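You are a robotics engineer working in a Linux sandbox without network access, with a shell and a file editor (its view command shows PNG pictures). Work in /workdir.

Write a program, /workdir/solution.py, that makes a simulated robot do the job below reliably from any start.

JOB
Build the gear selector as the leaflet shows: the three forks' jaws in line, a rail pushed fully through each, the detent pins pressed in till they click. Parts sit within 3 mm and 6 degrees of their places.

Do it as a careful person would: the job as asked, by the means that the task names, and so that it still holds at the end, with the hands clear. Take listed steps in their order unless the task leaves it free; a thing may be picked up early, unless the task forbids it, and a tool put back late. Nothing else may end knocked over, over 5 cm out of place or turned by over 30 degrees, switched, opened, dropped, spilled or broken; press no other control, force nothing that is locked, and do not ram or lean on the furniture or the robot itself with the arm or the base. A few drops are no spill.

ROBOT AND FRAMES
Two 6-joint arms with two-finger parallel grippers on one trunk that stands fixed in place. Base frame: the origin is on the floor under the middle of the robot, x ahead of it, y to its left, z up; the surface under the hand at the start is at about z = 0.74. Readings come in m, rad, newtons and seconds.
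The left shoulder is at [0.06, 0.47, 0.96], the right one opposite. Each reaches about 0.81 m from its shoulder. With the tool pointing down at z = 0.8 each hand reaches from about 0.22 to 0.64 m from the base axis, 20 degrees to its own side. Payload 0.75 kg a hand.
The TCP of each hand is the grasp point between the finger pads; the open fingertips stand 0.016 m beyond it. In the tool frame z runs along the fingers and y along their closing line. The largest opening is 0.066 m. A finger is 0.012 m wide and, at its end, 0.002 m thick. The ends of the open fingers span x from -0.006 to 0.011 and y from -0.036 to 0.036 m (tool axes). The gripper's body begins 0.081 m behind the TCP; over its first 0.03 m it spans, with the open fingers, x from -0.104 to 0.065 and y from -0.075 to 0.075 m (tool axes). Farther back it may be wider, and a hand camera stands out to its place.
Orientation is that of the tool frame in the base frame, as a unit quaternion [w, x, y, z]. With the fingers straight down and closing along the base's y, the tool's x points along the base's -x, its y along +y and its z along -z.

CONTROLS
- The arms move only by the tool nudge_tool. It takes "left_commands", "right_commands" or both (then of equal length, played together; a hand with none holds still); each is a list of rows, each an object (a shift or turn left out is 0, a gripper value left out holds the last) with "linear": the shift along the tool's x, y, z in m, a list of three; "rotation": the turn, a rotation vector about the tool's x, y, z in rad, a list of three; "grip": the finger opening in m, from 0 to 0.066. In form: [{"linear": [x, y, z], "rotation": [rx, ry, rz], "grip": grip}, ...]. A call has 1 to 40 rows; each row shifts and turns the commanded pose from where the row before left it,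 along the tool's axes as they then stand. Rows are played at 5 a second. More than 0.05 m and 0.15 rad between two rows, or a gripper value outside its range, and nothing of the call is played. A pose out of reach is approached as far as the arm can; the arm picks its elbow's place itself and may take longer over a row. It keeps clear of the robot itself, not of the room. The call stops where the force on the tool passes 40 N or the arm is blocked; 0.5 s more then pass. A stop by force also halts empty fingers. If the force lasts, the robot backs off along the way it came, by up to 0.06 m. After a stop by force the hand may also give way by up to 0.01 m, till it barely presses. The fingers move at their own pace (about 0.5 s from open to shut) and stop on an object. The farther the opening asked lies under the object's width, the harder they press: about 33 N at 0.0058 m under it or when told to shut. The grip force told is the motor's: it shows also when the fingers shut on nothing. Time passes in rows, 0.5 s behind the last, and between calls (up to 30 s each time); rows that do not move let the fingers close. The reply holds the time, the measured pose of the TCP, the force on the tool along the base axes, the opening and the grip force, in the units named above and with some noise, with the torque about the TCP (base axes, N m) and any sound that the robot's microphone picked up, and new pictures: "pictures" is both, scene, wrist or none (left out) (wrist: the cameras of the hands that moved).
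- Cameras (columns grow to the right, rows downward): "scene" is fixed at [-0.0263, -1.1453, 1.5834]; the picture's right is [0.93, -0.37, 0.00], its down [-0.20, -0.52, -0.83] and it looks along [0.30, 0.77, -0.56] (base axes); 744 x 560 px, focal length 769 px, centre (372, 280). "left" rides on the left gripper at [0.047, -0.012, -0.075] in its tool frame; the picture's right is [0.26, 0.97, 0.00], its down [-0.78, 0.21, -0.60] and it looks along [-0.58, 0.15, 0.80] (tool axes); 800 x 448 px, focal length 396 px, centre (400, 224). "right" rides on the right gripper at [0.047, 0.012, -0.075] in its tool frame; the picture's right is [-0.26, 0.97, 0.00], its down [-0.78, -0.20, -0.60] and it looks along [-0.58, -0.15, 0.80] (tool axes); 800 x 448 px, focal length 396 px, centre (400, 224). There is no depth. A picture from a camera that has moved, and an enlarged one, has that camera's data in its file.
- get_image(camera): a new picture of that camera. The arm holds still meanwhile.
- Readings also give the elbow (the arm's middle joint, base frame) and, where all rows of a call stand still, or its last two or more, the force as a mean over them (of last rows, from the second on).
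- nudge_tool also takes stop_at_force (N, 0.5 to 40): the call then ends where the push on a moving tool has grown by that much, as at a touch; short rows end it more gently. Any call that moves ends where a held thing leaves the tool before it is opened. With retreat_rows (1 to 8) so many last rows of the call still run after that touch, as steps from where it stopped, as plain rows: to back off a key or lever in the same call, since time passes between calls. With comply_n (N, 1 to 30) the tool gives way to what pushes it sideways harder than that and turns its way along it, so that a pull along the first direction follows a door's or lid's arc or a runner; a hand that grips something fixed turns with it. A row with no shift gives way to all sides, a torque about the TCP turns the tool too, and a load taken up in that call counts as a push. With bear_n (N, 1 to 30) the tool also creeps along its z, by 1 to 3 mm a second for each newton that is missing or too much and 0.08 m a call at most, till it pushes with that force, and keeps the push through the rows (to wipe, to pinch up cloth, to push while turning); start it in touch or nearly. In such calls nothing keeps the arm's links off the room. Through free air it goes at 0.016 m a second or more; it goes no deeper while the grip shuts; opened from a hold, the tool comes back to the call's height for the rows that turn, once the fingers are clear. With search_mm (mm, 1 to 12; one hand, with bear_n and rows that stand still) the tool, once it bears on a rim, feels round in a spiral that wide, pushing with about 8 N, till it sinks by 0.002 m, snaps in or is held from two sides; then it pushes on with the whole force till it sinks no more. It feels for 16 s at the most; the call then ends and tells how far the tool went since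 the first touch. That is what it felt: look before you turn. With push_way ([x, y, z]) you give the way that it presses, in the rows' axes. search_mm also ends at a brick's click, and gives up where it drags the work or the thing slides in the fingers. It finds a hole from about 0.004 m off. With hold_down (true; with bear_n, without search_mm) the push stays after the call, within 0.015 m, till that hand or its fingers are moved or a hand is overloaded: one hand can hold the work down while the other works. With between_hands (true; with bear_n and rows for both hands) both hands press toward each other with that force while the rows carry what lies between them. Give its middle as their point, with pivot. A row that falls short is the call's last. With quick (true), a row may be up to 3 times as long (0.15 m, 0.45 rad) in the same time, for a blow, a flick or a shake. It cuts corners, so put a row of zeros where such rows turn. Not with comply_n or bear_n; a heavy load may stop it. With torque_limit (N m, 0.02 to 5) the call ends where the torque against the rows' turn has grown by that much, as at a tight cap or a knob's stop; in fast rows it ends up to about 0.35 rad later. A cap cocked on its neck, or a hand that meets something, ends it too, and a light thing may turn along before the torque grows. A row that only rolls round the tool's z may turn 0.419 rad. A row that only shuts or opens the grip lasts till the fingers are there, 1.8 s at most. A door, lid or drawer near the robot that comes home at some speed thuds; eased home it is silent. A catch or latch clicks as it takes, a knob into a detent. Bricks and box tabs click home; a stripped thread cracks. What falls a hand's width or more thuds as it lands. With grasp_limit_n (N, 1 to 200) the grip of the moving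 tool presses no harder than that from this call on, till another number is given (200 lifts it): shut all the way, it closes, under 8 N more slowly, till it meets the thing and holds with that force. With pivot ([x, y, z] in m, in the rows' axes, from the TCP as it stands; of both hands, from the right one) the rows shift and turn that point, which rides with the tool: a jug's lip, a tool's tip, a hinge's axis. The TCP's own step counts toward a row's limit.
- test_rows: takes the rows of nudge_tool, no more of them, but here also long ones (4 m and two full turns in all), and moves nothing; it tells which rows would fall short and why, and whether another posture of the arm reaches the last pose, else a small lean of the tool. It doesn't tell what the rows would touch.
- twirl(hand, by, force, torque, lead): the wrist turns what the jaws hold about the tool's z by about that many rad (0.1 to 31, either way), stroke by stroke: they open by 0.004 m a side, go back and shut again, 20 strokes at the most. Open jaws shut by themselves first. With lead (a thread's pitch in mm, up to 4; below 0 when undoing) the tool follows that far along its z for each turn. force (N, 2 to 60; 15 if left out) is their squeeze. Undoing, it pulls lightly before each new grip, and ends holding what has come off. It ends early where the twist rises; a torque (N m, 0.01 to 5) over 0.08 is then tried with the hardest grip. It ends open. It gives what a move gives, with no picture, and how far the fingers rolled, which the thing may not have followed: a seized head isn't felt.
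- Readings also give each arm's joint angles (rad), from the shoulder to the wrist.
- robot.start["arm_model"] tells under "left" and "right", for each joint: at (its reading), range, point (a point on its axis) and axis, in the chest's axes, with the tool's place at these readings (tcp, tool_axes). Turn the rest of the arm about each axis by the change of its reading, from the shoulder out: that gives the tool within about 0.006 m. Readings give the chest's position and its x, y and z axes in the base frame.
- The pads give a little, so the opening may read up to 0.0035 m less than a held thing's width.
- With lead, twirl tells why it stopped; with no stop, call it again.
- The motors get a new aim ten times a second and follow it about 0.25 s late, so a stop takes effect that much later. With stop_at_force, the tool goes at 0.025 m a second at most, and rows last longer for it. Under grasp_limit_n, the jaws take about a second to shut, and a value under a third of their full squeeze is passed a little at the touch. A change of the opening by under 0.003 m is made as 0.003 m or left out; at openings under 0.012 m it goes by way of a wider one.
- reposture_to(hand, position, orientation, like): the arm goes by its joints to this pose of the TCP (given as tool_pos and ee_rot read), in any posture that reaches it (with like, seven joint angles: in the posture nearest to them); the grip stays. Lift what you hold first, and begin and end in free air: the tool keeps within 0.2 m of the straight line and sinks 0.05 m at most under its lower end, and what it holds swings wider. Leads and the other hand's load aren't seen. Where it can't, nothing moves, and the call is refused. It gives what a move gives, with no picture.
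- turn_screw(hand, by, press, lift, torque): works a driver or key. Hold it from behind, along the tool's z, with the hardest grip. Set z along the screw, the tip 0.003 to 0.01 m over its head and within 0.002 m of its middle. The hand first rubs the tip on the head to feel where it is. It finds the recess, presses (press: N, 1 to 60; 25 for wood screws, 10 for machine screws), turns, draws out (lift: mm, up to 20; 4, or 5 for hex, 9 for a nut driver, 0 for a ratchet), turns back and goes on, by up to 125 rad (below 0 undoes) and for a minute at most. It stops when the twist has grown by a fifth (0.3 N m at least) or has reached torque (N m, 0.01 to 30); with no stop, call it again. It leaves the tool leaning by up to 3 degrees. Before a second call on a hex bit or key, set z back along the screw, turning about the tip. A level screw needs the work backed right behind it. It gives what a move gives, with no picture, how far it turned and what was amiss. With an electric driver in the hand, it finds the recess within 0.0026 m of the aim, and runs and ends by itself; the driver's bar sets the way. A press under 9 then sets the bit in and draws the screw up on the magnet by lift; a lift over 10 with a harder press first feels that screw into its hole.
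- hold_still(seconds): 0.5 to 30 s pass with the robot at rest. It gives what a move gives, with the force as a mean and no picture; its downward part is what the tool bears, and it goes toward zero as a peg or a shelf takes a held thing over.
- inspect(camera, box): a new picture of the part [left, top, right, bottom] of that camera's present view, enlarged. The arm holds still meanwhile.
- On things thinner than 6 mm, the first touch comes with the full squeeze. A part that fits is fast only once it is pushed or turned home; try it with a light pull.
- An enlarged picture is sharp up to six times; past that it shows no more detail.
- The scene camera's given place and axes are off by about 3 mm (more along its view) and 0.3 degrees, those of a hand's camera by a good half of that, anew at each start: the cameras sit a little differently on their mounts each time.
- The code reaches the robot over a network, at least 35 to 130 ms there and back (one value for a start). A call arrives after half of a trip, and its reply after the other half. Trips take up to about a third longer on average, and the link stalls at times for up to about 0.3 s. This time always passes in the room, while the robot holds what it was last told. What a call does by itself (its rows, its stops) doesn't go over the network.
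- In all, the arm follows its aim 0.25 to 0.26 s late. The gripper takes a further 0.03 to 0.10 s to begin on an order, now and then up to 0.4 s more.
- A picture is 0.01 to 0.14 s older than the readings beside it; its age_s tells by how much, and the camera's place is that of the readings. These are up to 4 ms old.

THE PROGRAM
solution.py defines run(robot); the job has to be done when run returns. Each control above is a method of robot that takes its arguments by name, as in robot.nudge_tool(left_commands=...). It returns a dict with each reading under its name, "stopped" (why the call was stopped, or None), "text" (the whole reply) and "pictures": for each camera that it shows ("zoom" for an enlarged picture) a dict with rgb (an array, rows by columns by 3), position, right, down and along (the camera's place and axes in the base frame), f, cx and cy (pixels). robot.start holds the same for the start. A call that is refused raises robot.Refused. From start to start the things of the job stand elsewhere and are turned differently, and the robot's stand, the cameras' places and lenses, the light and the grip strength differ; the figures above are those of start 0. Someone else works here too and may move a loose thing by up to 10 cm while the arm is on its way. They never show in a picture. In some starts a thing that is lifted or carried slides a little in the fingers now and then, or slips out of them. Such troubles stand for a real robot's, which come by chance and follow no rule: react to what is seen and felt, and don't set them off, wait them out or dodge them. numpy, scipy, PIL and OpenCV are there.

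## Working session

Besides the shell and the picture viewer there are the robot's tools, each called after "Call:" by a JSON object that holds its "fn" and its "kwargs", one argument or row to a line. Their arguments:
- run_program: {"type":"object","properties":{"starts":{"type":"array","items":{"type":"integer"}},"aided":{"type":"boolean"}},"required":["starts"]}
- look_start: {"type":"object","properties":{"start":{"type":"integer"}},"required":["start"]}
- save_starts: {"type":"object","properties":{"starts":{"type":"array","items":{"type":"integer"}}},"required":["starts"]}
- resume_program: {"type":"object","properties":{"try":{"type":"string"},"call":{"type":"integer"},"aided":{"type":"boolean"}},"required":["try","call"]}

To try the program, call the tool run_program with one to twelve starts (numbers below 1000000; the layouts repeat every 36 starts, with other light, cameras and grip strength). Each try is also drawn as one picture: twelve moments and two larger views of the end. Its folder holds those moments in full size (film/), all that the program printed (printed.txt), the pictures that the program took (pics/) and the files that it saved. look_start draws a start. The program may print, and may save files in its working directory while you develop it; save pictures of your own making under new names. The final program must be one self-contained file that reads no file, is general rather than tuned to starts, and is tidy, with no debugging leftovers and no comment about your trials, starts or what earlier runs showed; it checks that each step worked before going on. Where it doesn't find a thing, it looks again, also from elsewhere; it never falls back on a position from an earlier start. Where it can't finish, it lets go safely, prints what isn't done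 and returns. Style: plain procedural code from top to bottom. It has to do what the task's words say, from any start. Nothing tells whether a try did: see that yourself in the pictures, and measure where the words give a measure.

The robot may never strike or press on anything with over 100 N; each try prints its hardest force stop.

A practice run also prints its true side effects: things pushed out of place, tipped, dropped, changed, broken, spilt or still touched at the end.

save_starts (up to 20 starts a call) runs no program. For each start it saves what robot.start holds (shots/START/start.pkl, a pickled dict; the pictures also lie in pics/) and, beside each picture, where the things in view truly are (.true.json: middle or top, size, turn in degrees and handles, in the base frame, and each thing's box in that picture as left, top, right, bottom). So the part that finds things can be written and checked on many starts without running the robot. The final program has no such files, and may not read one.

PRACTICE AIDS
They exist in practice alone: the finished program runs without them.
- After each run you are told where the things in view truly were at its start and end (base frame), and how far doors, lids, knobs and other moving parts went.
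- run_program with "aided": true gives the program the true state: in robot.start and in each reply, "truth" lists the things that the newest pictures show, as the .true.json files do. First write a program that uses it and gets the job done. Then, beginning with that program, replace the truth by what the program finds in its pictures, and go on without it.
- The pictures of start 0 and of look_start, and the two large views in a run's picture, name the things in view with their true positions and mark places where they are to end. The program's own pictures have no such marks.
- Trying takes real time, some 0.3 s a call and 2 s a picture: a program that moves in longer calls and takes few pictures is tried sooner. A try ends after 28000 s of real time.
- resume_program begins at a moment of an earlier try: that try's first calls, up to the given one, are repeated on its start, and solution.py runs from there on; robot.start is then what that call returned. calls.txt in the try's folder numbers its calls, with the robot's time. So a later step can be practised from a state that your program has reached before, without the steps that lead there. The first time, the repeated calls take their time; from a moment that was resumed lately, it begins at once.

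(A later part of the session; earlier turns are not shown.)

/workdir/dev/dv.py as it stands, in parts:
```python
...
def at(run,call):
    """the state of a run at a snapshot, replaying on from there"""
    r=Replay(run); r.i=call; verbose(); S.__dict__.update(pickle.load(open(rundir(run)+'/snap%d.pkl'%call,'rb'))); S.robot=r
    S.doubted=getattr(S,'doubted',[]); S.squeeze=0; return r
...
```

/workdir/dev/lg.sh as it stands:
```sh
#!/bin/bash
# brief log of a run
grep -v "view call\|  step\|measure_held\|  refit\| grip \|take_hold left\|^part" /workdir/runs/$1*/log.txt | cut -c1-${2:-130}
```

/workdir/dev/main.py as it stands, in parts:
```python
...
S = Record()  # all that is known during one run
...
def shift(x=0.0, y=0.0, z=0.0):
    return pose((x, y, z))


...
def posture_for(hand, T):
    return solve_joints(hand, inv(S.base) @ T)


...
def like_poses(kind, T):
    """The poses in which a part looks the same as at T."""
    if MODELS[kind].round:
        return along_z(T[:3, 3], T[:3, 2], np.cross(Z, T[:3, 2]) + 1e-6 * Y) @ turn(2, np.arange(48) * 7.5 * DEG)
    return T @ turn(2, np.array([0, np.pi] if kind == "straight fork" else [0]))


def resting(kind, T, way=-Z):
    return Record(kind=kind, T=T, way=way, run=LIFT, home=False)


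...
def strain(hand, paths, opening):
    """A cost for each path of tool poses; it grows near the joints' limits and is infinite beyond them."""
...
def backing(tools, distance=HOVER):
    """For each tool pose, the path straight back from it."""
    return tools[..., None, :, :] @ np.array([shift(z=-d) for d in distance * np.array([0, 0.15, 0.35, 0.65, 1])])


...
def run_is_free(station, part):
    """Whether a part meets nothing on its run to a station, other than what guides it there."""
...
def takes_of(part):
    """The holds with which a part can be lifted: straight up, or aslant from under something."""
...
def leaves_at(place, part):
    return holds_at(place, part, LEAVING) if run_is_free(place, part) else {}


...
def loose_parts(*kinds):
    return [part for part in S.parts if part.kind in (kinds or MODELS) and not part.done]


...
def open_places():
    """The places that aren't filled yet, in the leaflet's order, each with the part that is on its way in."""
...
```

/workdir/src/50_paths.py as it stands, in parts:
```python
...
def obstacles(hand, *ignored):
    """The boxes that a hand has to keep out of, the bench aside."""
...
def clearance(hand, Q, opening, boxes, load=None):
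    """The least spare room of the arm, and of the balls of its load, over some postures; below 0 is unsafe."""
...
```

View /workdir/tmp/f1070.png

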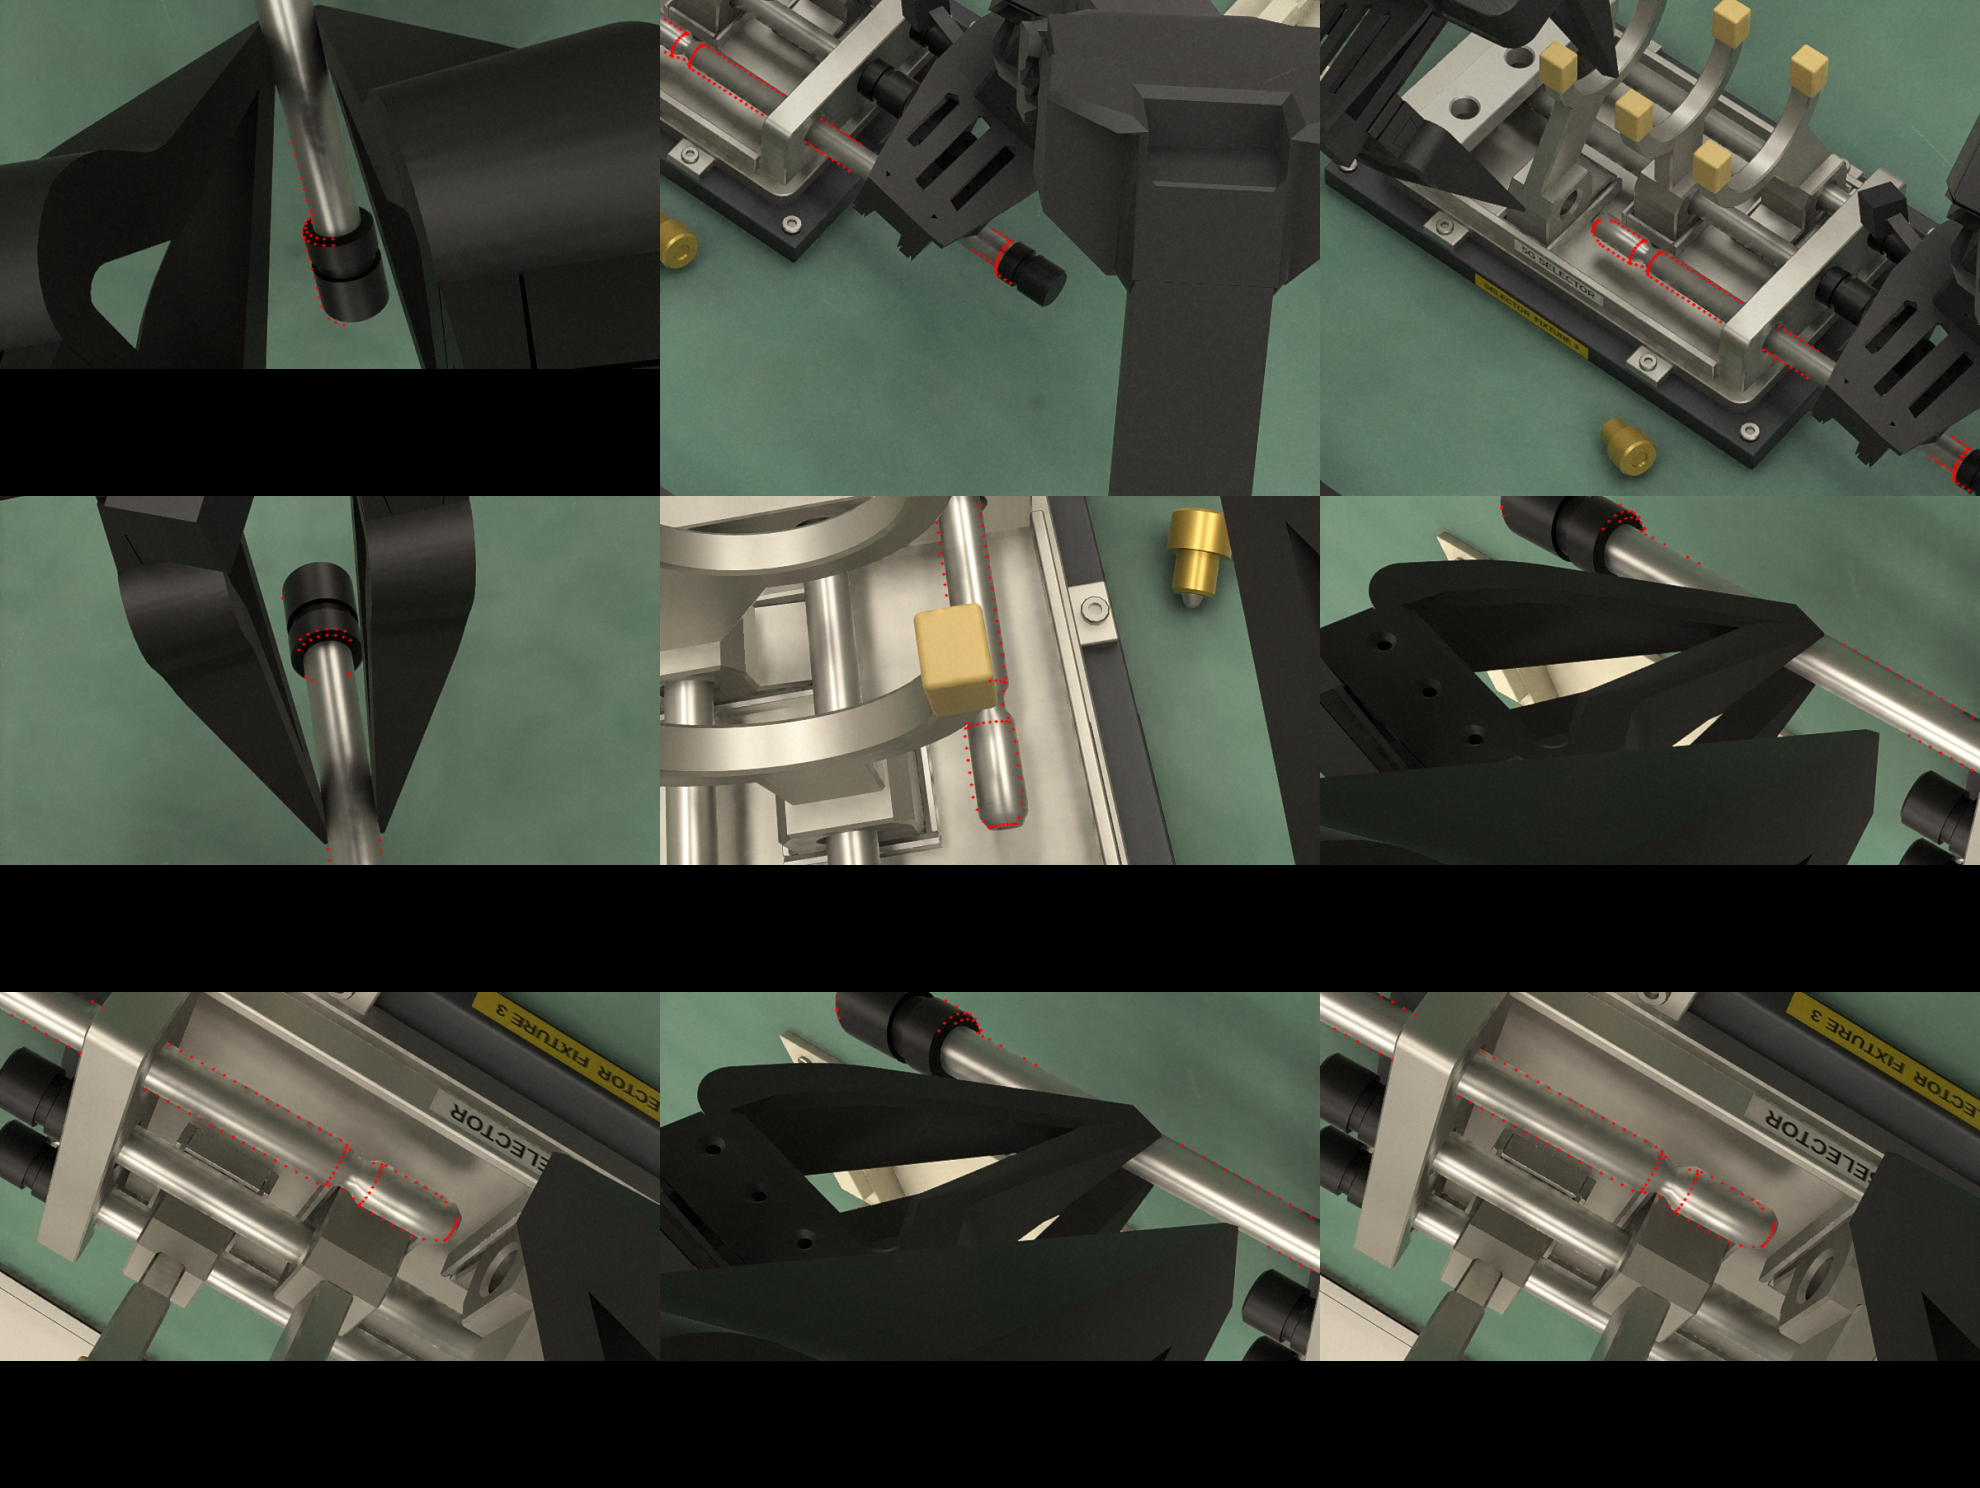

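```bash
cd /workdir; cat > dev/t81.py <<'E'
import glob,re,sys
from collections import Counter
n=Counter()
for f in sorted(sum((glob.glob('/workdir/runs/%s*/log.txt'%r) for r in sys.argv[1:]),[])):
    L=open(f).read().split('\n'); blocks=[]; cur=None
    for l in L:
        if l.startswith(('MOVE','PUSH_RAIL','PRESS','SURVEY')):
            cur=[l] if (l.startswith('MOVE') and ' rai ' in l and 'RELAY' not in l and 'DRAG' not in l) or l.startswith('PUSH') else None
            if cur: blocks.append(cur)
        elif cur is not None and (('crept' in l and 'feed_in' in l) or 'examined' in l or 'TROUBLE' in l): cur.append(l)
    for b in blocks:
        v=[float(l.split()[-1]) for l in b if 'crept' in l]; ex=[l for l in b if 'examined' in l and 'rail' in l]
        if not v: continue
        n[b[0][:4]]+=1
        if max(v)>3:
            n[b[0][:4]+' caught']+=1
            print(f.split('/')[3],b[0][:52].split(' c')[0],b[0].split()[-3] if 'MOVE' in b[0] else '',v,ex[0].split('rail')[1][:45] if ex else '')
print(n)
E
python3 dev/t81.py 033 034 037 038
```

```text
033_start133 MOVE 715 rai r z94 [-0.4, 22.4, -0.6]  [   0.1 -104.5   40. ] [0.   1.   0.01] shor
033_start134 MOVE 764 rai r z94 [-2.0, 19.6, -0.6]  [  -0.1 -105.9   39.5] [0.   1.   0.01] shor
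034_start159 MOVE 532 rai r z94 [-0.3, 24.6, 0.0]  [   0.  -105.8   39.9] [0.   1.   0.01] shor
034_start163 MOVE 740 rai r z94 [-0.7, 23.1, 0.0]  [   0.2 -105.3   39.5] [0.   1.   0.01] shor
034_start167 MOVE 1139 rai r z69 [0.3, 5.2, -0.3, 12.2, -0.2]  [-38.  -75.8  39.9] [ 0.  1. -0.] short 61.4
034_start179 MOVE 540 rai r z69 [0.2, 133.5, -1.5, 133.5, -0.5, 133.5, -0.1, -0.1]  [ 38.1 -81.   40. ] [0.01 1.   0.  ] short 6
034_start179 MOVE 1075 rai r z69 [0.2, 133.3, 0.2, 133.4, -0.2, 133.5, -0.2, 7.5, 0.1, 1.7]  [-151.2 -102.     8.7] [ 0.02  1.   -0.01] s
034_start179 MOVE 1366 rai r z69 [-0.5, 133.5, -0.2, 133.3, -0.8, 133.7, 0.1, 8.6, -0.2, 1.2]  [-150.3 -152.7    8.2] [-0.05 -1.   -0.01] s
034_start179 MOVE 1603 rai r z69 [-0.9, 9.3, -1.1]  [-38.1 -81.   40.4] [-0.  1. -0.] short 66.6
038_start150 MOVE 710 rai r z94 [-0.3, -0.3, 22.3, -5.1, -0.3]  [  -0.  -105.8   40.1] [-0.    1.    0.01] s
038_start150 MOVE 960 rai r z69 [-2.0, -0.2, 7.6, -0.3, 15.4, -3.3, 13.7, -5.7, 0.1]  [-38.4 -83.   40.4] [-0.04  1.   -0.02] shor
038_start151 MOVE 678 rai r z94 [-0.5, 0.1, 22.7, -3.2, 25.1, -4.9, 0.0]  [  -0.  -106.1   40. ] [0.   1.   0.01] shor
038_start158 MOVE 709 rai r z94 [-0.7, -0.1, 21.8, -4.5, 24.9, -4.4, 22.3, -4.5, -0.8]  [   0.4 -106.5   39.2] [0.   1.   0.01] shor
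038_start165 MOVE 725 rai r z94 [-0.4, -0.8, 3.8, 0.2, 11.7, -0.2, 0.2, 0.2]  [ -38.1 -108.5   39.7] [0.   1.   0.06] shor
Counter({'MOVE': 99, 'PUSH': 96, 'MOVE caught': 14})
```

```bash
cd /workdir; cat > dev/t82.py <<'E'
import glob,re,sys
import numpy as np
rows=[]
for f in sorted(sum((glob.glob('/workdir/runs/%s*/log.txt'%r) for r in sys.argv[1:]),[])):
    L=open(f).read().split('\n'); blocks=[]; cur=None
    for l in L:
        if l.startswith(('MOVE','PUSH_RAIL','PRESS','SURVEY')):
            cur=[l] if (l.startswith('MOVE') and ' rai ' in l and 'RELAY' not in l and 'DRAG' not in l) else None
            if cur: blocks.append(cur)
        elif cur is not None: cur.append(l)
    for b in blocks:
        z=int(b[0].split()[-3][1:]); short=min((67,79,92,107,122,45),key=lambda s:abs(s+2-z))
        ex=[l for l in b if 'examined' in l and 'rail' in l]
        if not ex: continue
        lane=round(float(ex[0].split('[')[1].split()[0])/38); lane=max(lane,-1)
        if lane==1: continue
        face=(10.4,-31.6)[lane+1]; steps=[]; k=0
        for l in b:
            m=re.match(r'\s+step (\d+) behind (\S+) left (\S+) side \[(.*?)\] rot \[(.*?)\] F \[(.*?)\]',l)
            if m: steps.append([float(m[3])]+[float(x) for g in (4,5,6) for x in m[g].split()])
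            if 'crept' in l:
                s=np.array(steps); steps=[]
                if 'feed_in' in l and len(s) and s[0,0]>20:
                    depth=98.2-short-s[:,0]-face
                    if depth.max()>0 and depth.min()<6:
                        i=np.argmin(abs(depth-5)); lever=225-short-40; left=float(l.split()[-1]); j=np.argmin(abs(depth+12))
                        rows.append((lane,short,left>3,k,'%s %s side x%5.1f z%5.1f rot x%4.0f z%4.0f | tip x%5.1f z%5.1f | end depth %.0f  F0 %s F %s'%(f.split('/')[3][4:],b[0].split()[1],s[i,1],s[i,3],s[i,4],s[i,6],s[i,1]-s[i,6]*lever/1e3,s[i,3]+s[i,4]*lever/1e3,depth[-1],s[j,7:],s[i,7:]))); k+=1
for r in sorted(rows): print(r[0],r[1],'JAM' if r[2] else '   ',r[3],r[4])
E
python3 dev/t82.py 033 034 037 038
```

```text
-1 45     0 start122 806 side x -0.7 z  1.0 rot x  -2 z  -4 | tip x -0.1 z  0.7 | end depth 43  F0 [ 3. -1. -5.] F [-3.  0.  0.]
-1 45     0 start158 983 side x -0.8 z -0.2 rot x  -2 z   3 | tip x -1.2 z -0.5 | end depth 43  F0 [-1. -0.  1.] F [-2. -2.  1.]
-1 67     0 start134 1040 side x  0.1 z -0.8 rot x  -6 z  -0 | tip x  0.1 z -1.5 | end depth 21  F0 [-4. -3. -0.] F [-4. -3.  2.]
-1 67     0 start141 1081 side x  0.0 z -0.4 rot x  -1 z  -2 | tip x  0.2 z -0.5 | end depth 22  F0 [-8. -4.  2.] F [-7. -4.  1.]
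-1 67     0 start143 1332 side x  0.6 z -0.7 rot x   2 z   4 | tip x  0.1 z -0.5 | end depth 21  F0 [-5. -4. -1.] F [-4. -5.  1.]
-1 67     0 start143 1379 side x  0.5 z -0.5 rot x  -1 z  -2 | tip x  0.7 z -0.6 | end depth 22  F0 [-6. -4. -1.] F [-6. -5.  1.]
-1 67     0 start144 882 side x  0.8 z -0.6 rot x  -3 z   1 | tip x  0.7 z -1.0 | end depth 21  F0 [-5. -2. -0.] F [-6. -4.  2.]
-1 67     0 start145 811 side x  0.1 z -0.4 rot x  -3 z   2 | tip x -0.1 z -0.8 | end depth 18  F0 [-7. -8. -0.] F [-7. -9.  1.]
-1 67     0 start146 829 side x  0.5 z -0.2 rot x   0 z   3 | tip x  0.1 z -0.2 | end depth 21  F0 [-6. -3. -1.] F [-6. -6. -0.]
-1 67     0 start148 1026 side x  0.3 z -0.7 rot x  -2 z   3 | tip x -0.1 z -0.9 | end depth 21  F0 [-7. -4. -0.] F [-7. -6.  2.]
-1 67     0 start149 858 side x  0.8 z -1.0 rot x  -7 z   2 | tip x  0.6 z -1.8 | end depth 21  F0 [-6. -5.  1.] F [-7. -6. -0.]
-1 67     0 start159 841 side x  0.1 z -1.0 rot x  -7 z   4 | tip x -0.4 z -1.8 | end depth 18  F0 [-8. -6.  0.] F [-10.  -7.   2.]
-1 67     0 start166 823 side x -0.6 z -0.2 rot x   2 z  -7 | tip x  0.2 z  0.0 | end depth 21  F0 [-6. -6.  0.] F [-5. -5.  0.]
-1 67     0 start170 869 side x  0.4 z -0.9 rot x  -3 z   1 | tip x  0.3 z -1.3 | end depth 21  F0 [-6. -4.  0.] F [-6. -5.  1.]
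-1 67     0 start174 909 side x  0.4 z -0.0 rot x   2 z  -2 | tip x  0.6 z  0.2 | end depth 21  F0 [-6. -5.  0.] F [-7. -5. -0.]
-1 67     1 start179 1075 side x -2.4 z  0.0 rot x  -7 z   5 | tip x -3.0 z -0.8 | end depth 21  F0 [ 0. -1.  1.] F [-2. -2.  0.]
-1 67     1 start179 1366 side x -0.6 z  0.0 rot x  -1 z  -5 | tip x -0.0 z -0.1 | end depth 21  F0 [-2. -5.  0.] F [-1. -2.  1.]
-1 67     1 start179 1603 side x -0.1 z  0.6 rot x  -3 z  -2 | tip x  0.1 z  0.2 | end depth 22  F0 [-5. -3.  1.] F [-5. -6.  1.]
-1 67     2 start167 1139 side x  0.1 z  0.1 rot x  -2 z  -3 | tip x  0.5 z -0.1 | end depth 21  F0 [-8. -6.  0.] F [-8. -6. -1.]
-1 67     3 start150 960 side x -0.1 z  0.1 rot x  -6 z   1 | tip x -0.2 z -0.6 | end depth 21  F0 [-4. -5.  1.] F [-4. -6.  1.]
-1 67 JAM 0 start150 960 side x  0.8 z -0.9 rot x  -0 z  -4 | tip x  1.3 z -0.9 | end depth 13  F0 [-5. -4. -0.] F [-6. -6.  2.]
-1 67 JAM 0 start167 1139 side x -0.1 z -0.7 rot x  -2 z   8 | tip x -1.0 z -0.9 | end depth 16  F0 [-8. -6.  1.] F [-8. -6.  1.]
-1 67 JAM 0 start179 1075 side x -0.5 z -0.0 rot x   1 z  -4 | tip x -0.0 z  0.1 | end depth 13  F0 [-8. -5.  2.] F [-8. -6.  2.]
-1 67 JAM 0 start179 1366 side x -0.4 z -0.4 rot x  -0 z   4 | tip x -0.9 z -0.4 | end depth 12  F0 [-7. -6.  2.] F [-6. -7.  2.]
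-1 67 JAM 0 start179 1603 side x  0.0 z -0.7 rot x  -1 z   4 | tip x -0.5 z -0.8 | end depth 12  F0 [-7. -4.  1.] F [-8. -7.  4.]
-1 67 JAM 1 start150 960 side x  0.3 z -2.0 rot x -11 z   4 | tip x -0.2 z -3.3 | end depth 5  F0 [-2. -5.  1.] F [-5. -8.  2.]
-1 67 JAM 1 start167 1139 side x -0.0 z -0.8 rot x  -2 z   1 | tip x -0.1 z -1.0 | end depth 9  F0 [-8. -6.  2.] F [-10.  -9.   3.]
-1 67 JAM 2 start150 960 side x  0.1 z -1.7 rot x  -7 z   8 | tip x -0.8 z -2.5 | end depth 7  F0 [-2. -4.  2.] F [-4. -7.  2.]
-1 79     0 start147 814 side x  0.4 z  0.3 rot x   3 z  -3 | tip x  0.7 z  0.6 | end depth 9  F0 [-6. -4. -1.] F [-6. -5. -1.]
-1 79     0 start151 929 side x -0.0 z -1.0 rot x  -3 z  -2 | tip x  0.2 z -1.3 | end depth 9  F0 [-8. -4.  0.] F [-9. -6.  1.]
0 67     0 start136 593 side x  0.1 z -0.7 rot x   2 z   0 | tip x  0.1 z -0.5 | end depth 63  F0 [-5. -5. -1.] F [-5. -4. -0.]
0 67     0 start143 1082 side x -0.3 z -0.8 rot x   2 z  -0 | tip x -0.3 z -0.6 | end depth 64  F0 [-6. -3.  0.] F [-5. -4.  0.]
0 67     0 start144 698 side x -0.1 z -0.9 rot x  -5 z   0 | tip x -0.1 z -1.5 | end depth 64  F0 [-4. -3.  1.] F [-5. -3.  1.]
0 67     0 start148 780 side x  0.1 z -0.7 rot x  -5 z   3 | tip x -0.3 z -1.3 | end depth 63  F0 [-7. -3. -1.] F [-7. -4.  1.]
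0 67     0 start157 563 side x -1.0 z -0.3 rot x   5 z  -1 | tip x -0.9 z  0.3 | end depth 63  F0 [ 5. -1. -6.] F [ 3. -0. -1.]
0 67     0 start166 601 side x -0.7 z -0.0 rot x  -0 z  -1 | tip x -0.6 z -0.0 | end depth 63  F0 [-6. -3.  1.] F [-5. -3.  1.]
0 67     0 start167 867 side x  0.3 z -0.9 rot x  -1 z   1 | tip x  0.2 z -1.0 | end depth 63  F0 [-7. -5.  1.] F [-7. -6. -0.]
0 67     0 start174 651 side x  0.6 z -0.1 rot x   6 z   0 | tip x  0.6 z  0.6 | end depth 63  F0 [-6. -4. -1.] F [-7. -4. -0.]
0 67     0 start179 815 side x  0.0 z -0.9 rot x  -2 z   1 | tip x -0.1 z -1.1 | end depth 62  F0 [-5. -4.  0.] F [-6. -4.  0.]
0 79     0 start149 616 side x  0.1 z -0.9 rot x  -4 z  -0 | tip x  0.1 z -1.3 | end depth 51  F0 [-6. -4. -0.] F [-7. -4. -0.]
0 79     0 start160 948 side x -0.2 z -0.7 rot x  -3 z  -3 | tip x  0.1 z -1.0 | end depth 52  F0 [-9. -3.  0.] F [-6. -3.  0.]
0 92     0 start122 609 side x -0.1 z -0.8 rot x  -2 z  -2 | tip x  0.1 z -1.0 | end depth 38  F0 [-7. -2. -1.] F [-5. -2.  0.]
0 92     0 start132 662 side x  0.1 z -1.0 rot x  -2 z   3 | tip x -0.2 z -1.2 | end depth 38  F0 [-7. -4. -0.] F [-8. -6.  0.]
0 92     0 start135 534 side x -0.5 z -0.4 rot x  -0 z   1 | tip x -0.6 z -0.4 | end depth 38  F0 [-7. -6. -0.] F [-7. -7. -1.]
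0 92     0 start140 531 side x  0.8 z -0.3 rot x  -7 z   4 | tip x  0.4 z -1.0 | end depth 38  F0 [-5. -4. -1.] F [-6. -4. -0.]
0 92     0 start141 776 side x -0.9 z  0.0 rot x  -1 z  -0 | tip x -0.9 z -0.1 | end depth 38  F0 [-7. -3.  1.] F [-5. -3.  1.]
0 92     0 start142 524 side x -0.1 z -0.8 rot x  -4 z   3 | tip x -0.4 z -1.2 | end depth 38  F0 [-6. -5. -0.] F [-6. -6.  0.]
0 92     0 start145 547 side x -0.2 z -0.8 rot x  -1 z   0 | tip x -0.2 z -0.9 | end depth 38  F0 [-8. -7.  0.] F [-6. -8. -1.]
0 92     0 start146 590 side x  0.3 z -0.5 rot x   0 z   2 | tip x  0.1 z -0.5 | end depth 39  F0 [-8. -2. -1.] F [-8. -4.  1.]
0 92     0 start147 631 side x  0.7 z -0.1 rot x   1 z   3 | tip x  0.4 z -0.0 | end depth 38  F0 [-8. -4. -1.] F [-7. -5. -1.]
0 92     0 start152 640 side x  1.0 z -0.9 rot x  -2 z  -6 | tip x  1.6 z -1.1 | end depth 38  F0 [-7. -4.  1.] F [-7. -4. -2.]
0 92     0 start165 541 side x -0.2 z  0.5 rot x  -2 z   4 | tip x -0.6 z  0.3 | end depth 38  F0 [-5. -3.  0.] F [-4. -2.  0.]
0 92     0 start170 685 side x  0.2 z -1.0 rot x  -3 z   2 | tip x  0.0 z -1.3 | end depth 38  F0 [-6. -3.  0.] F [-5. -4. -1.]
0 92     0 start173 673 side x  0.4 z -0.0 rot x  -2 z  -2 | tip x  0.6 z -0.2 | end depth 38  F0 [-7. -2.  1.] F [-5. -2.  1.]
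0 92     0 start175 650 side x  0.5 z  0.1 rot x  -8 z   4 | tip x  0.1 z -0.6 | end depth 38  F0 [-6. -2. -2.] F [-6. -3.  0.]
0 92     1 start133 715 side x -0.7 z -0.5 rot x   1 z  -1 | tip x -0.6 z -0.4 | end depth 38  F0 [-3. -4.  0.] F [-7. -6. -0.]
0 92     1 start134 764 side x -0.6 z  0.6 rot x  -1 z   2 | tip x -0.8 z  0.5 | end depth 38  F0 [-3. -4.  2.] F [-2. -4.  1.]
0 92     1 start150 710 side x -0.8 z  1.5 rot x  -1 z   3 | tip x -1.1 z  1.4 | end depth 38  F0 [-5. -4. -0.] F [-7. -5. -1.]
0 92     1 start159 532 side x -1.3 z  0.3 rot x  -3 z  -1 | tip x -1.2 z  0.0 | end depth 38  F0 [-9. -6.  1.] F [-9. -8. -0.]
0 92     1 start163 740 side x -0.4 z  0.1 rot x   1 z  -2 | tip x -0.2 z  0.2 | end depth 38  F0 [-3. -1.  0.] F [-6. -2. -0.]
0 92     2 start151 678 side x -1.4 z -0.4 rot x  -8 z  -3 | tip x -1.1 z -1.1 | end depth 38  F0 [-9. -4.  1.] F [-9. -5.  1.]
0 92     3 start158 709 side x -0.6 z -0.4 rot x   1 z   4 | tip x -1.0 z -0.3 | end depth 39  F0 [-7. -2.  1.] F [-6. -2. -1.]
0 92 JAM 0 start133 715 side x -0.3 z -0.7 rot x  -3 z  -3 | tip x -0.0 z -1.0 | end depth 15  F0 [-7. -4. -1.] F [-7. -5. -0.]
0 92 JAM 0 start134 764 side x  0.2 z -1.2 rot x   1 z   4 | tip x -0.2 z -1.1 | end depth 18  F0 [-5. -3. -1.] F [-6. -4.  1.]
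0 92 JAM 0 start150 710 side x  0.4 z -1.0 rot x  -3 z  -4 | tip x  0.8 z -1.3 | end depth 16  F0 [-6. -4. -1.] F [-6. -4. -0.]
0 92 JAM 0 start151 678 side x  0.5 z -0.7 rot x  -6 z   5 | tip x  0.0 z -1.3 | end depth 15  F0 [-8. -5.  0.] F [-10.  -5.   1.]
0 92 JAM 0 start158 709 side x -0.5 z -0.5 rot x  -0 z   5 | tip x -1.0 z -0.5 | end depth 16  F0 [-6. -2.  1.] F [-7. -3.  1.]
0 92 JAM 0 start159 532 side x  0.2 z -0.8 rot x  -7 z   1 | tip x  0.1 z -1.5 | end depth 13  F0 [-7. -6.  0.] F [-9. -6.  1.]
0 92 JAM 0 start163 740 side x -0.5 z -1.2 rot x  -4 z  -2 | tip x -0.3 z -1.6 | end depth 15  F0 [-6. -2.  2.] F [-6. -3.  2.]
0 92 JAM 1 start151 678 side x -1.5 z  0.4 rot x   4 z  13 | tip x -2.7 z  0.8 | end depth 13  F0 [-8. -3.  0.] F [-11.  -6.   2.]
0 92 JAM 1 start158 709 side x  0.0 z -0.8 rot x   2 z   5 | tip x -0.5 z -0.6 | end depth 13  F0 [ 0. -0. -4.] F [ 4. -1. -2.]
0 92 JAM 2 start158 709 side x -0.7 z -0.4 rot x  -0 z  -3 | tip x -0.4 z -0.4 | end depth 16  F0 [-5. -3.  2.] F [-8. -4.  1.]
```

```bash
cd /workdir; bash dev/lg.sh 038_start151 150 | grep -v "crept\|play taken\|lean\|SOUND\|felt" | head -80; ls runs/038_start151/snap* | tr '\n' ' '
```

```text
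SURVEY 38
 examined 51 cranked fork [145.2 232.   62. ] [0.01 0.   1.  ] short None 
 examined 59 cranked fork [ 85.5 231.9  62.5] [-0. -0.  1.] short None 
 examined 67 straight fork [-146.4   18.    58.5] [ 0.01 -0.    1.  ] short None 
 examined 79 pin [140.7 325.4   9. ] [-0.46  0.89  0.  ] short None 
 examined 96 pin [183.2 118.4   7.9] [-1.   -0.08  0.01] short None 
 examined 109 pin [-34.3 329.    9.3] [-0.26  0.96  0.  ] short None 
 examined 125 rail [  36.4 -233.     7.6] [-0.31 -0.95 -0.01] short None 
 examined 135 rail [ 129.9 -270.8   21.6] [-0.  1.  0.] short None 
 examined 150 rail [ 171.9 -270.7   21.7] [-0.    1.    0.01] short None 
MOVE 157 cra l c3.1(0.6+1.9) w10 tilt 15/14 z99 cpu 81
TROUBLE in make_move 174 the left arm was stopped: stopped in row 8 (left hand): the held thing left the tool; the commanded pose is now the measured 
TROUBLE in tidy_up 174 the cranked fork has slipped out of the fingers
SURVEY 176
 examined 199 cranked fork [ 85.9 230.9  62.4] [-0. -0.  1.] short None 
MOVE 206 cra l c3.1(0.6+1.9) w10 tilt 15/14 z99 cpu 89
 examined 288 cranked fork [-11.7  21.8  78.3] [-0. -0.  1.] short 0.31776869783590556 [-0.3  0.2  0.3]
MOVE 295 str r c3.0(0.6+1.9) w10 tilt 0/0 z99 cpu 97
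 examined 352 straight fork [  0.3 -19.6  78.3] [-0. -0.  1.] short 0.2590807510249675 [0.3 0.6 0.3]
MOVE 360 cra l RELAY c6.0(0.7+1.9) w10 tilt 14/14 z99 cpu 103
 examined 415 cranked fork [-146.2  107.5   58.6] [-0.  0.  1.] short None 
MOVE 422 cra r c3.0(0.6+1.9) w10 tilt 0/0 z99 cpu 109
 examined 483 cranked fork [ 11.4 -62.3  78.2] [-0.   -0.01  1.  ] short 0.2482093837619388 [0.  0.3 0.2]
MOVE 490 rai r c2.0(0.5+0.7) w12 tilt 15/14 z94 cpu 129
 examined 587 rail [  38.  -105.5   39.7] [-0.01  1.    0.06] short 90.97647339235114 [  1.3 -91.   -6.4]
  bench cranked fork q 0.40 n 617 was 0.65
PUSH_RAIL 594
 examined 671 rail [ 37.9 -13.8  40.1] [-0.  1.  0.] short -0.49789283802979867 [-0.1  0.5 -0.1]
MOVE 678 rai r c2.2(0.6+0.9) w12 tilt 15/14 z94 cpu 149
 examined 835 rail [  -0.  -106.1   40. ] [0.   1.   0.01] short 91.80833600656088 [ -0.5 -91.8  -1.3]
PUSH_RAIL 842
 examined 922 rail [  0.1 -13.6  39.9] [-0.  1.  0.] short -0.7067390489259253 [ 0.5  0.7 -0.3]
MOVE 929 rai r c2.6(1.3+0.9) w12 tilt 15/14 z81 cpu 169
 examined 1023 rail [-38.2 -92.8  40.4] [-0.    1.    0.01] short 78.49141014125992 [  0.2 -78.5  -0.5]
PUSH_RAIL 1030
 examined 1106 rail [-38.  -13.8  40.2] [-0.  1.  0.] short -0.5457205068836686 [0.1 0.5 0.1]
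MOVE 1113 pin l c5.1(2.2+2.9) w18 tilt 25/65 z5 cpu 190
 examined 1189 pin [38.2 69.8 67.7] [-0.01  0.01 -1.  ] short 5.7285224060841955 [ 0.3 -0.2  5.7]
PRESS_PIN 1196
 examined 1235 pin [37.7 70.1 63. ] [ 0.02 -0.01 -1.  ] short 1.022118736291091 [-0.5  0.2  1. ]
MOVE 1242 pin l RELAY c3.9(0.4+0.7) w18 tilt 14/14 z6 cpu 210
 examined 1289 pin [-143.8  108.4    9.7] [-0.12 -0.99 -0.01] short None 
MOVE 1296 pin l c2.8(0.6+2.2) w18 tilt 44/45 z4 cpu 223
 examined 1377 pin [ 0.1 70.1 68.3] [-0.01  0.01 -1.  ] short 6.272335686837948 [ 0.1 -0.   6.3]
PRESS_PIN 1384
 examined 1420 pin [-0.3 70.2 63. ] [ 0.  0. -1.] short 0.9883860917377092 [-0.3  0.2  1. ]
SURVEY 1427
 examined 1450 pin [183.4 118.    9.2] [-1.   -0.09  0.  ] short None 
TROUBLE in work_on 1451 no way to bring a pin to its place
SURVEY 1457
 examined 1480 pin [183.4 118.    9.2] [-1.   -0.09  0.  ] short None 
TROUBLE in work_on 1481 no way to bring a pin to its place
SURVEY 1487
 examined 1510 pin [183.4 118.    9.3] [-1.   -0.09  0.  ] short None 
TROUBLE in work_on 1511 no way to bring a pin to its place
SURVEY 1517
 examined 1540 pin [183.4 118.1   9.2] [-1.   -0.09  0.  ] short None 
TROUBLE in work_on 1541 no way to bring a pin to its place
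SURVEY 1547
 examined 1570 pin [183.4 118.1   9.2] [-1.   -0.09  0.  ] short None 
TROUBLE in work_on 1571 no way to bring a pin to its place
SURVEY 1577
 examined 1600 pin [183.4 118.1   9.2] [-1.   -0.09  0.  ] short None 
TROUBLE in work_on 1601 no way to bring a pin to its place
SURVEY 1607
 examined 1630 pin [183.4 118.    9.3] [-1.   -0.09  0.  ] short None 
TROUBLE in work_on 1631 no way to bring a pin to its place
SURVEY 1637
 examined 1660 pin [183.3 118.1   9.2] [-1.   -0.09  0.  ] short None 
TROUBLE in work_on 1661 no way to bring a pin to its place
SURVEY 1667
 examined 1690 pin [183.4 118.1   9.2] [-1.   -0.09  0.  ] short None 
TROUBLE in work_on 1691 no way to bring a pin to its place
SURVEY 1697
 examined 1720 pin [183.4 118.    9.3] [-1.   -0.09  0.  ] short None 
TROUBLE in work_on 1721 no way to bring a pin to its place
SURVEY 1727
 examined 1750 pin [183.4 118.    9.2] [-1.   -0.09  0.  ] short None 
TROUBLE in work_on 1751 no way to bring a pin to its place
SURVEY 1757
runs/038_start151/snap1030.pkl runs/038_start151/snap1113.pkl runs/038_start151/snap1196.pkl runs/038_start151/snap1242.pkl runs/038_start151/snap1296.pkl runs/038_start151/snap1384.pkl runs/038_start151/snap1427.pkl runs/038_start151/snap1457.pkl runs/038_start151/snap1487.pkl runs/038_start151/snap1517.pkl runs/038_start151/snap1547.pkl runs/038_start151/snap157.pkl runs/038_start151/snap1577.pkl runs/038_start151/snap1607.pkl runs/038_start151/snap1637.pkl runs/038_start151/snap1667.pkl runs/038_start151/snap1697.pkl runs/038_start151/snap1727.pkl runs/038_start151/snap1757.pkl runs/038_start151/snap1787.pkl runs/038_start151/snap1817.pkl runs/038_start151/snap1847.pkl runs/038_start151/snap1877.pkl runs/038_start151/snap1907.pkl runs/038_start151/snap206.pkl runs/038_start151/snap295.pkl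 runs/038_start151/snap360.pkl runs/038_start151/snap422.pkl runs/038_start151/snap490.pkl runs/038_start151/snap594.pkl runs/038_start151/snap678.pkl runs/038_start151/snap842.pkl runs/038_start151/snap929.pkl 
```

View /workdir/runs/038_start151/film.png

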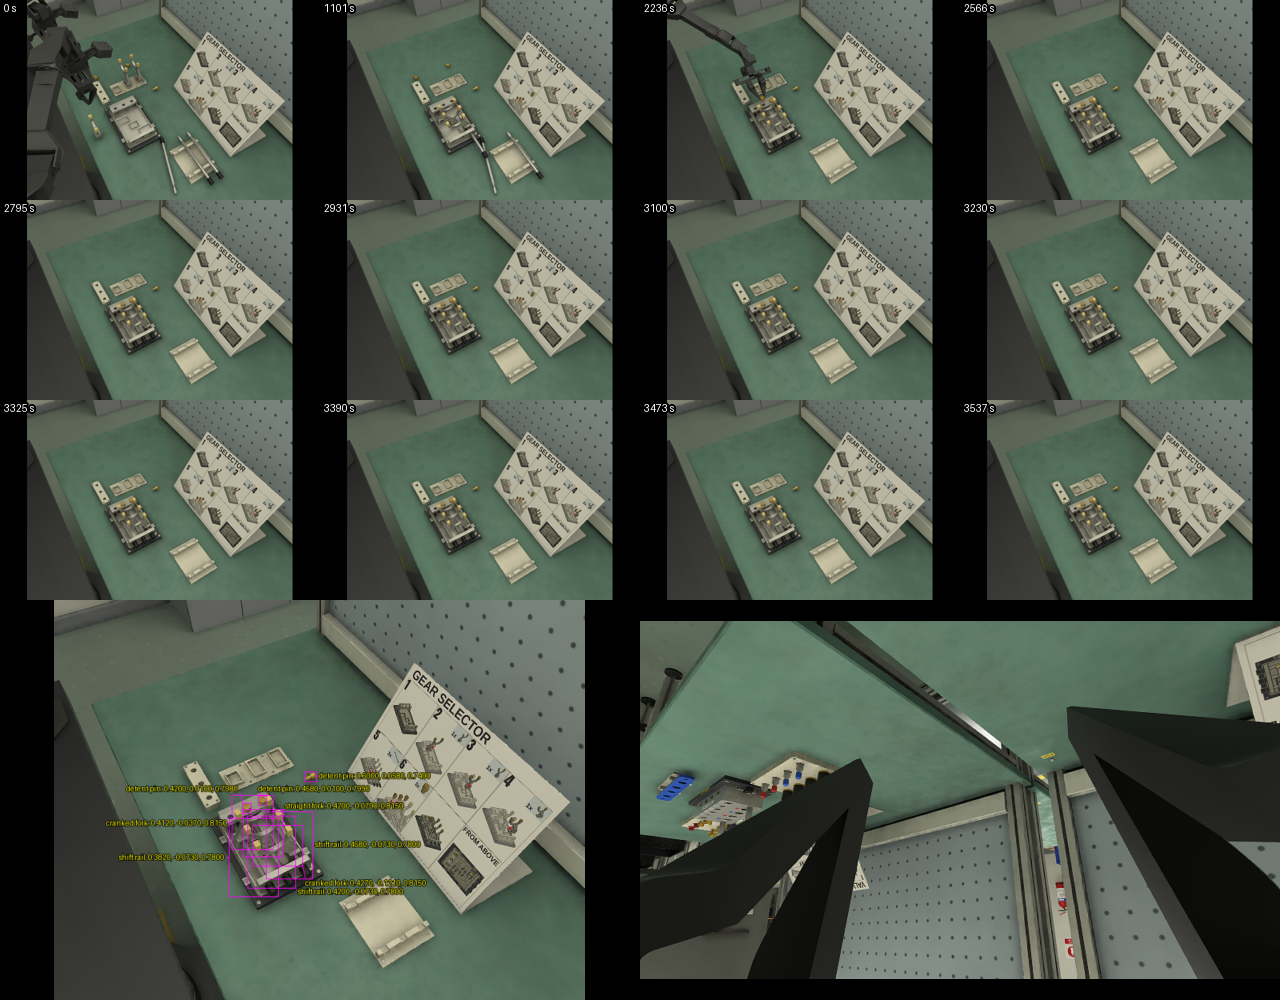

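```bash
cd /workdir/dev; export OMP_NUM_THREADS=1 OPENBLAS_NUM_THREADS=1; cat > t83.py <<'E'
from dv import *
at('038_start151',1427)
place=open_places()[0][0]; part=loose_parts('pin')[0]
def show(h): 
    print('  n',len(h))
    for k,v in sorted(h.items(),key=lambda kv:kv[1].cost+kv[1].grasp.cost)[:8]: print('   ',k,'c%.1f+%.1f'%(v.cost,v.grasp.cost),'app',v.grasp.T[:3,2].round(2),'short',v.grasp.short,'way',v.way.round(2))
for S.squeeze in (0,1.6):
    t=takes_of(part); print('takes'); show(t)
    l=leaves_at(place,part); print('leaves',run_is_free(place,part)); show(l)
print(S.leaflet.round(2), (S.errors*1e3).round()[6:18])
for p in S.parts: print(p.kind,p.done,p.T[:3,3].round(1))
E
python3 t83.py
```

```text
takes
  n 0
leaves True
  n 26
    ('left', 20) c1.1+0.0 app [0. 0. 1.] short 7.5 way [-0. -0. -1.]
    ('left', 21) c1.1+0.0 app [0. 0. 1.] short 7.5 way [-0. -0. -1.]
    ('right', 20) c1.4+0.0 app [0. 0. 1.] short 7.5 way [-0. -0. -1.]
    ('right', 21) c1.4+0.0 app [0. 0. 1.] short 7.5 way [-0. -0. -1.]
    ('left', 18) c1.4+0.0 app [0.26 0.   0.97] short 7.5 way [-0. -0. -1.]
    ('left', 19) c1.4+0.0 app [0.26 0.   0.97] short 7.5 way [-0. -0. -1.]
    ('right', 18) c1.7+0.0 app [0.26 0.   0.97] short 7.5 way [-0. -0. -1.]
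    ('left', 16) c1.9+0.0 app [0.5  0.   0.87] short 7.5 way [-0. -0. -1.]
takes
  n 0
leaves True
  n 26
    ('left', 20) c0.9+0.0 app [0. 0. 1.] short 7.5 way [-0. -0. -1.]
    ('left', 21) c0.9+0.0 app [0. 0. 1.] short 7.5 way [-0. -0. -1.]
    ('left', 18) c1.0+0.0 app [0.26 0.   0.97] short 7.5 way [-0. -0. -1.]
    ('left', 19) c1.0+0.0 app [0.26 0.   0.97] short 7.5 way [-0. -0. -1.]
    ('right', 20) c1.1+0.0 app [0. 0. 1.] short 7.5 way [-0. -0. -1.]
    ('right', 21) c1.1+0.0 app [0. 0. 1.] short 7.5 way [-0. -0. -1.]
    ('right', 19) c1.3+0.0 app [0.26 0.   0.97] short 7.5 way [-0. -0. -1.]
    ('left', 16) c1.3+0.0 app [0.5  0.   0.87] short 7.5 way [-0. -0. -1.]
[[   1.      0.02    0.    262.59]
 [  -0.02    1.     -0.   -122.34]
 [  -0.      0.      1.      0.56]
 [   0.      0.      0.      1.  ]] [-24.  10. -14.  24. -40.  -9.   5.   6.  -3. -55.  16. -78.]
cranked fork True [ 38.  -61.7  20.2]
straight fork True [  0.3 -19.4  20.3]
pin True [-0.3 70.2 73. ]
pin False [193.2 119.2   7.8]
pin True [37.5 70.2 73. ]
rail True [ -37.9 -126.3   40.1]
rail True [  37.9 -126.3   39.9]
rail True [   0.5 -126.1   39.7]
cranked fork True [-38.3  22.2  20.3]
```

```bash
cd /workdir/dev; export OMP_NUM_THREADS=1 OPENBLAS_NUM_THREADS=1; cat >> t83.py <<'E'
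S.squeeze=0
st=resting('pin',part.T); print('free',run_is_free(st,part), part.T.round(2))
for hand in HANDS:
  for k,g in enumerate(GRASPS['pin']):
    if k>60: break
    poses=like_poses('pin',part.T); tools=poses@g.T
    steps=np.linspace(0,40,5); loaded=np.array([shift(z=s) for s in steps])@tools[:,None]
    a=strain(hand,loaded,g.width); b=strain(hand,backing(tools),g.width+5); c=(a+b)/2
    if a.min()<np.inf:
        j=np.argmin(c if c.min()<np.inf else a); Q=posture_for(hand,loaded[j])
        print(hand,k,g.T[:3,2].round(2),'%.1f %.1f'%(a[j],b[j]),(c<np.inf).sum(),'clear',clearance(hand,Q,g.width,obstacles(hand,part)).round(1), tools[j][:3,2].round(2), tools[j][:3,0].round(2),Q[0].round(2))
E
python3 t83.py | tail -n +30; cat ../src/50_paths.py | sed -n 1,110p
```

```text
straight fork True [  0.3 -19.4  20.3]
pin True [-0.3 70.2 73. ]
pin False [193.2 119.2   7.8]
pin True [37.5 70.2 73. ]
rail True [ -37.9 -126.3   40.1]
rail True [  37.9 -126.3   39.9]
rail True [   0.5 -126.1   39.7]
cranked fork True [-38.3  22.2  20.3]
free True [[ -0.01   0.08  -1.   193.18]
 [ -0.    -1.    -0.08 119.22]
 [ -1.    -0.     0.01   7.81]
 [  0.     0.     0.     1.  ]]
left 40 [ 0.71  0.   -0.71] 1.7 1.7 1 clear -17.1 [ 0.7   0.06 -0.72] [0.71 0.06 0.7 ] [-0.84  1.21  0.75  0.84  0.84  1.76]
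# ------------------------------------------------------------------------------------------------- paths

ROOM = np.concatenate([box(-500, 1500, -1500, 1500, 600, BENCH_HEIGHT), box(-500, 175, -700, 700, 600, 835),
                       box(900, 1100, -1500, 1500, 600, 2000)])
LEAFLET_GUESS = box(560, 900, -550, 550, BENCH_HEIGHT, BENCH_HEIGHT + 280)


def balls(boxes, margin):
    """Balls (x, y, z, radius) that fill boxes and reach a margin beyond them."""
    out = []
    for b in boxes:
        least = b[4].min()
        ranges = [np.linspace(least - half, half - least, int(np.ceil(half / least - 0.2))) for half in b[4]]
        out += [np.r_[b[3] + np.array(spot) @ b[:3], 1.15 * least + margin] for spot in product(*ranges)]
    return np.array(out)


HAND_BALLS = balls(HAND_BOXES, 5)
FOREARM_BALLS = balls(LINK_BOXES[2], 12)


@cache
def finger_balls(opening):
    """Points on the fingers' skin, each with the margin that it is to keep."""
    out = []
    for z in (16, 12, 8, 3, -3, -10, -18, -27, -36, -46, -58, -70):
        x0, x1, inner, outer = finger_section(z)
        out += [(x, side * (opening / 2 + y), z, 1.0 + (16 - z) / 25)
                for x in np.linspace(x0, x1, 3 if z > -15 else 5) for y in (inner, outer) for side in (-1, 1)]
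    return np.array(out)


def obstacles(hand, *ignored):
    """The boxes that a hand has to keep out of, the bench aside."""
    other = arm_boxes(OTHER[hand])
    other[:, 4] += 20
    own_base = carry_boxes(S.base @ pose(SHOULDER[hand]), LINK_BOXES[0])
    parts = [carry_boxes(part.T, MODELS[part.kind].boxes) for part in S.parts
             if not any(part is p for p in ignored + (S.arm[hand].held,))]
    return np.concatenate([FIXTURES.boxes, carry_boxes(S.base, ROOM[1:]), leaflet_boxes(), other, own_base] + parts)


AMPLE = 45.0


def room_for(frames, spheres, boxes):
    """How far balls given in each of these frames keep from the boxes; counted only till it is ample."""
    points = carry(frames, spheres[:, :3])
    reach = spheres[:, 3].max() + AMPLE
    low, high = points.min(1) - reach, points.max(1) + reach
    extent = (abs(boxes[:, :3]) * boxes[:, 4, :, None]).sum(1)
    near = ((boxes[:, 3] + extent > low[:, None]) & (boxes[:, 3] - extent < high[:, None])).all(2)
    return np.array([min(AMPLE, (box_distance(p, boxes[n]) - spheres[:, 3]).min()) if n.any() else AMPLE
                     for p, n in zip(points, near)])


def clearance(hand, Q, opening, boxes, load=None):
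    """The least spare room of the arm, and of the balls of its load, over some postures; below 0 is unsafe."""
    _, upper, fore, _, tool = (S.base @ T for T in links(hand, np.atleast_2d(Q)))
    checks = [(tool, finger_balls(opening)), (tool, HAND_BALLS), (fore, FOREARM_BALLS)] + ([] if load is None else [(tool, load)])
    least = AMPLE
    for frames, spheres in checks:
        least = min(least, room_for(frames, spheres, boxes).min())
        if least < -8:
            return least
    front = np.concatenate([HAND_BALLS[HAND_BALLS[:, 2] > -130]] + ([] if load is None else [load + (0, 0, 0, 12)]))
    for link, own in ((upper, LINK_BOXES[1]), (fore, LINK_BOXES[2])):
        if room_for(inv(link) @ tool, front, own).min() < 0:
            return min(least, -1.0)
    return least


def load_balls(kind, grasp):
    """The balls, in the tool frame, of a part that the tool holds at this pose in the part's frame."""
    return balls(carry_boxes(inv(grasp), MODELS[kind].boxes), 0)


def lowest(hand, Q, load):
    """The height over the bench of the lowest point of the hand and its load."""
    spheres = np.concatenate([HAND_BALLS, [(3, 0, 16, 7)]] + ([] if load is None else [load]))
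    return (carry(tool_pose(hand, np.atleast_2d(Q)), spheres[:, :3])[..., 2] - spheres[:, 3]).min(1)


def headroom():
    """How high the hands keep on their way: over any fork while one isn't known."""
    return 135.0 if missing("cranked fork", "straight fork") else 55.0


def find_route(hand, goal, opening):
    """Postures from the present one to the goal between which straight joint moves are free."""
    start, held = posture(hand), S.arm[hand].held
    boxes, load = obstacles(hand), None if held is None else load_balls(held.kind, held.grasp)
    ends = [(tool_pose(hand, q)[:3, 3], max(clearance(hand, q, opening, boxes, load), -5), lowest(hand, q, load)) for q in (start, goal)]
    nodes, random = [start, goal], np.random.default_rng(0)
    for q, rise in product((start, goal, (start + goal) / 2), (50, 110, 190)):
        nodes += [posture_for(hand, shift(z=rise) @ tool_pose(hand, q)), posture_for(hand, tool_pose(hand, q) @ shift(z=-rise)),
                  q - np.array([0, rise / 450, 0, 0, 0, 0])]
    nodes.append(READY * (JOINT_SIGN[hand][0], 1, 1, 1, 1, 1))
    verdicts = {}

    def free(i, j):
        if (i, j) not in verdicts:
            Q = joint_steps(hand, [nodes[i], nodes[j]], 14.0)
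            places = tool_pose(hand, Q)[:, :3, 3]
            wanted, height = np.full(len(Q), margin), np.full(len(Q), headroom())
            for place, room, low in ends:
                wanted = np.minimum(wanted, room - 2 + 0.2 * np.maximum(norm(places - place, axis=1) - 10, 0))
                height = np.minimum(height, low - 3 + 0.3 * norm(places - place, axis=1))
            order = np.argsort(abs(np.arange(len(Q)) - len(Q) / 2))
            verdicts[i, j] = ((lowest(hand, Q, load) >= height).all()
```

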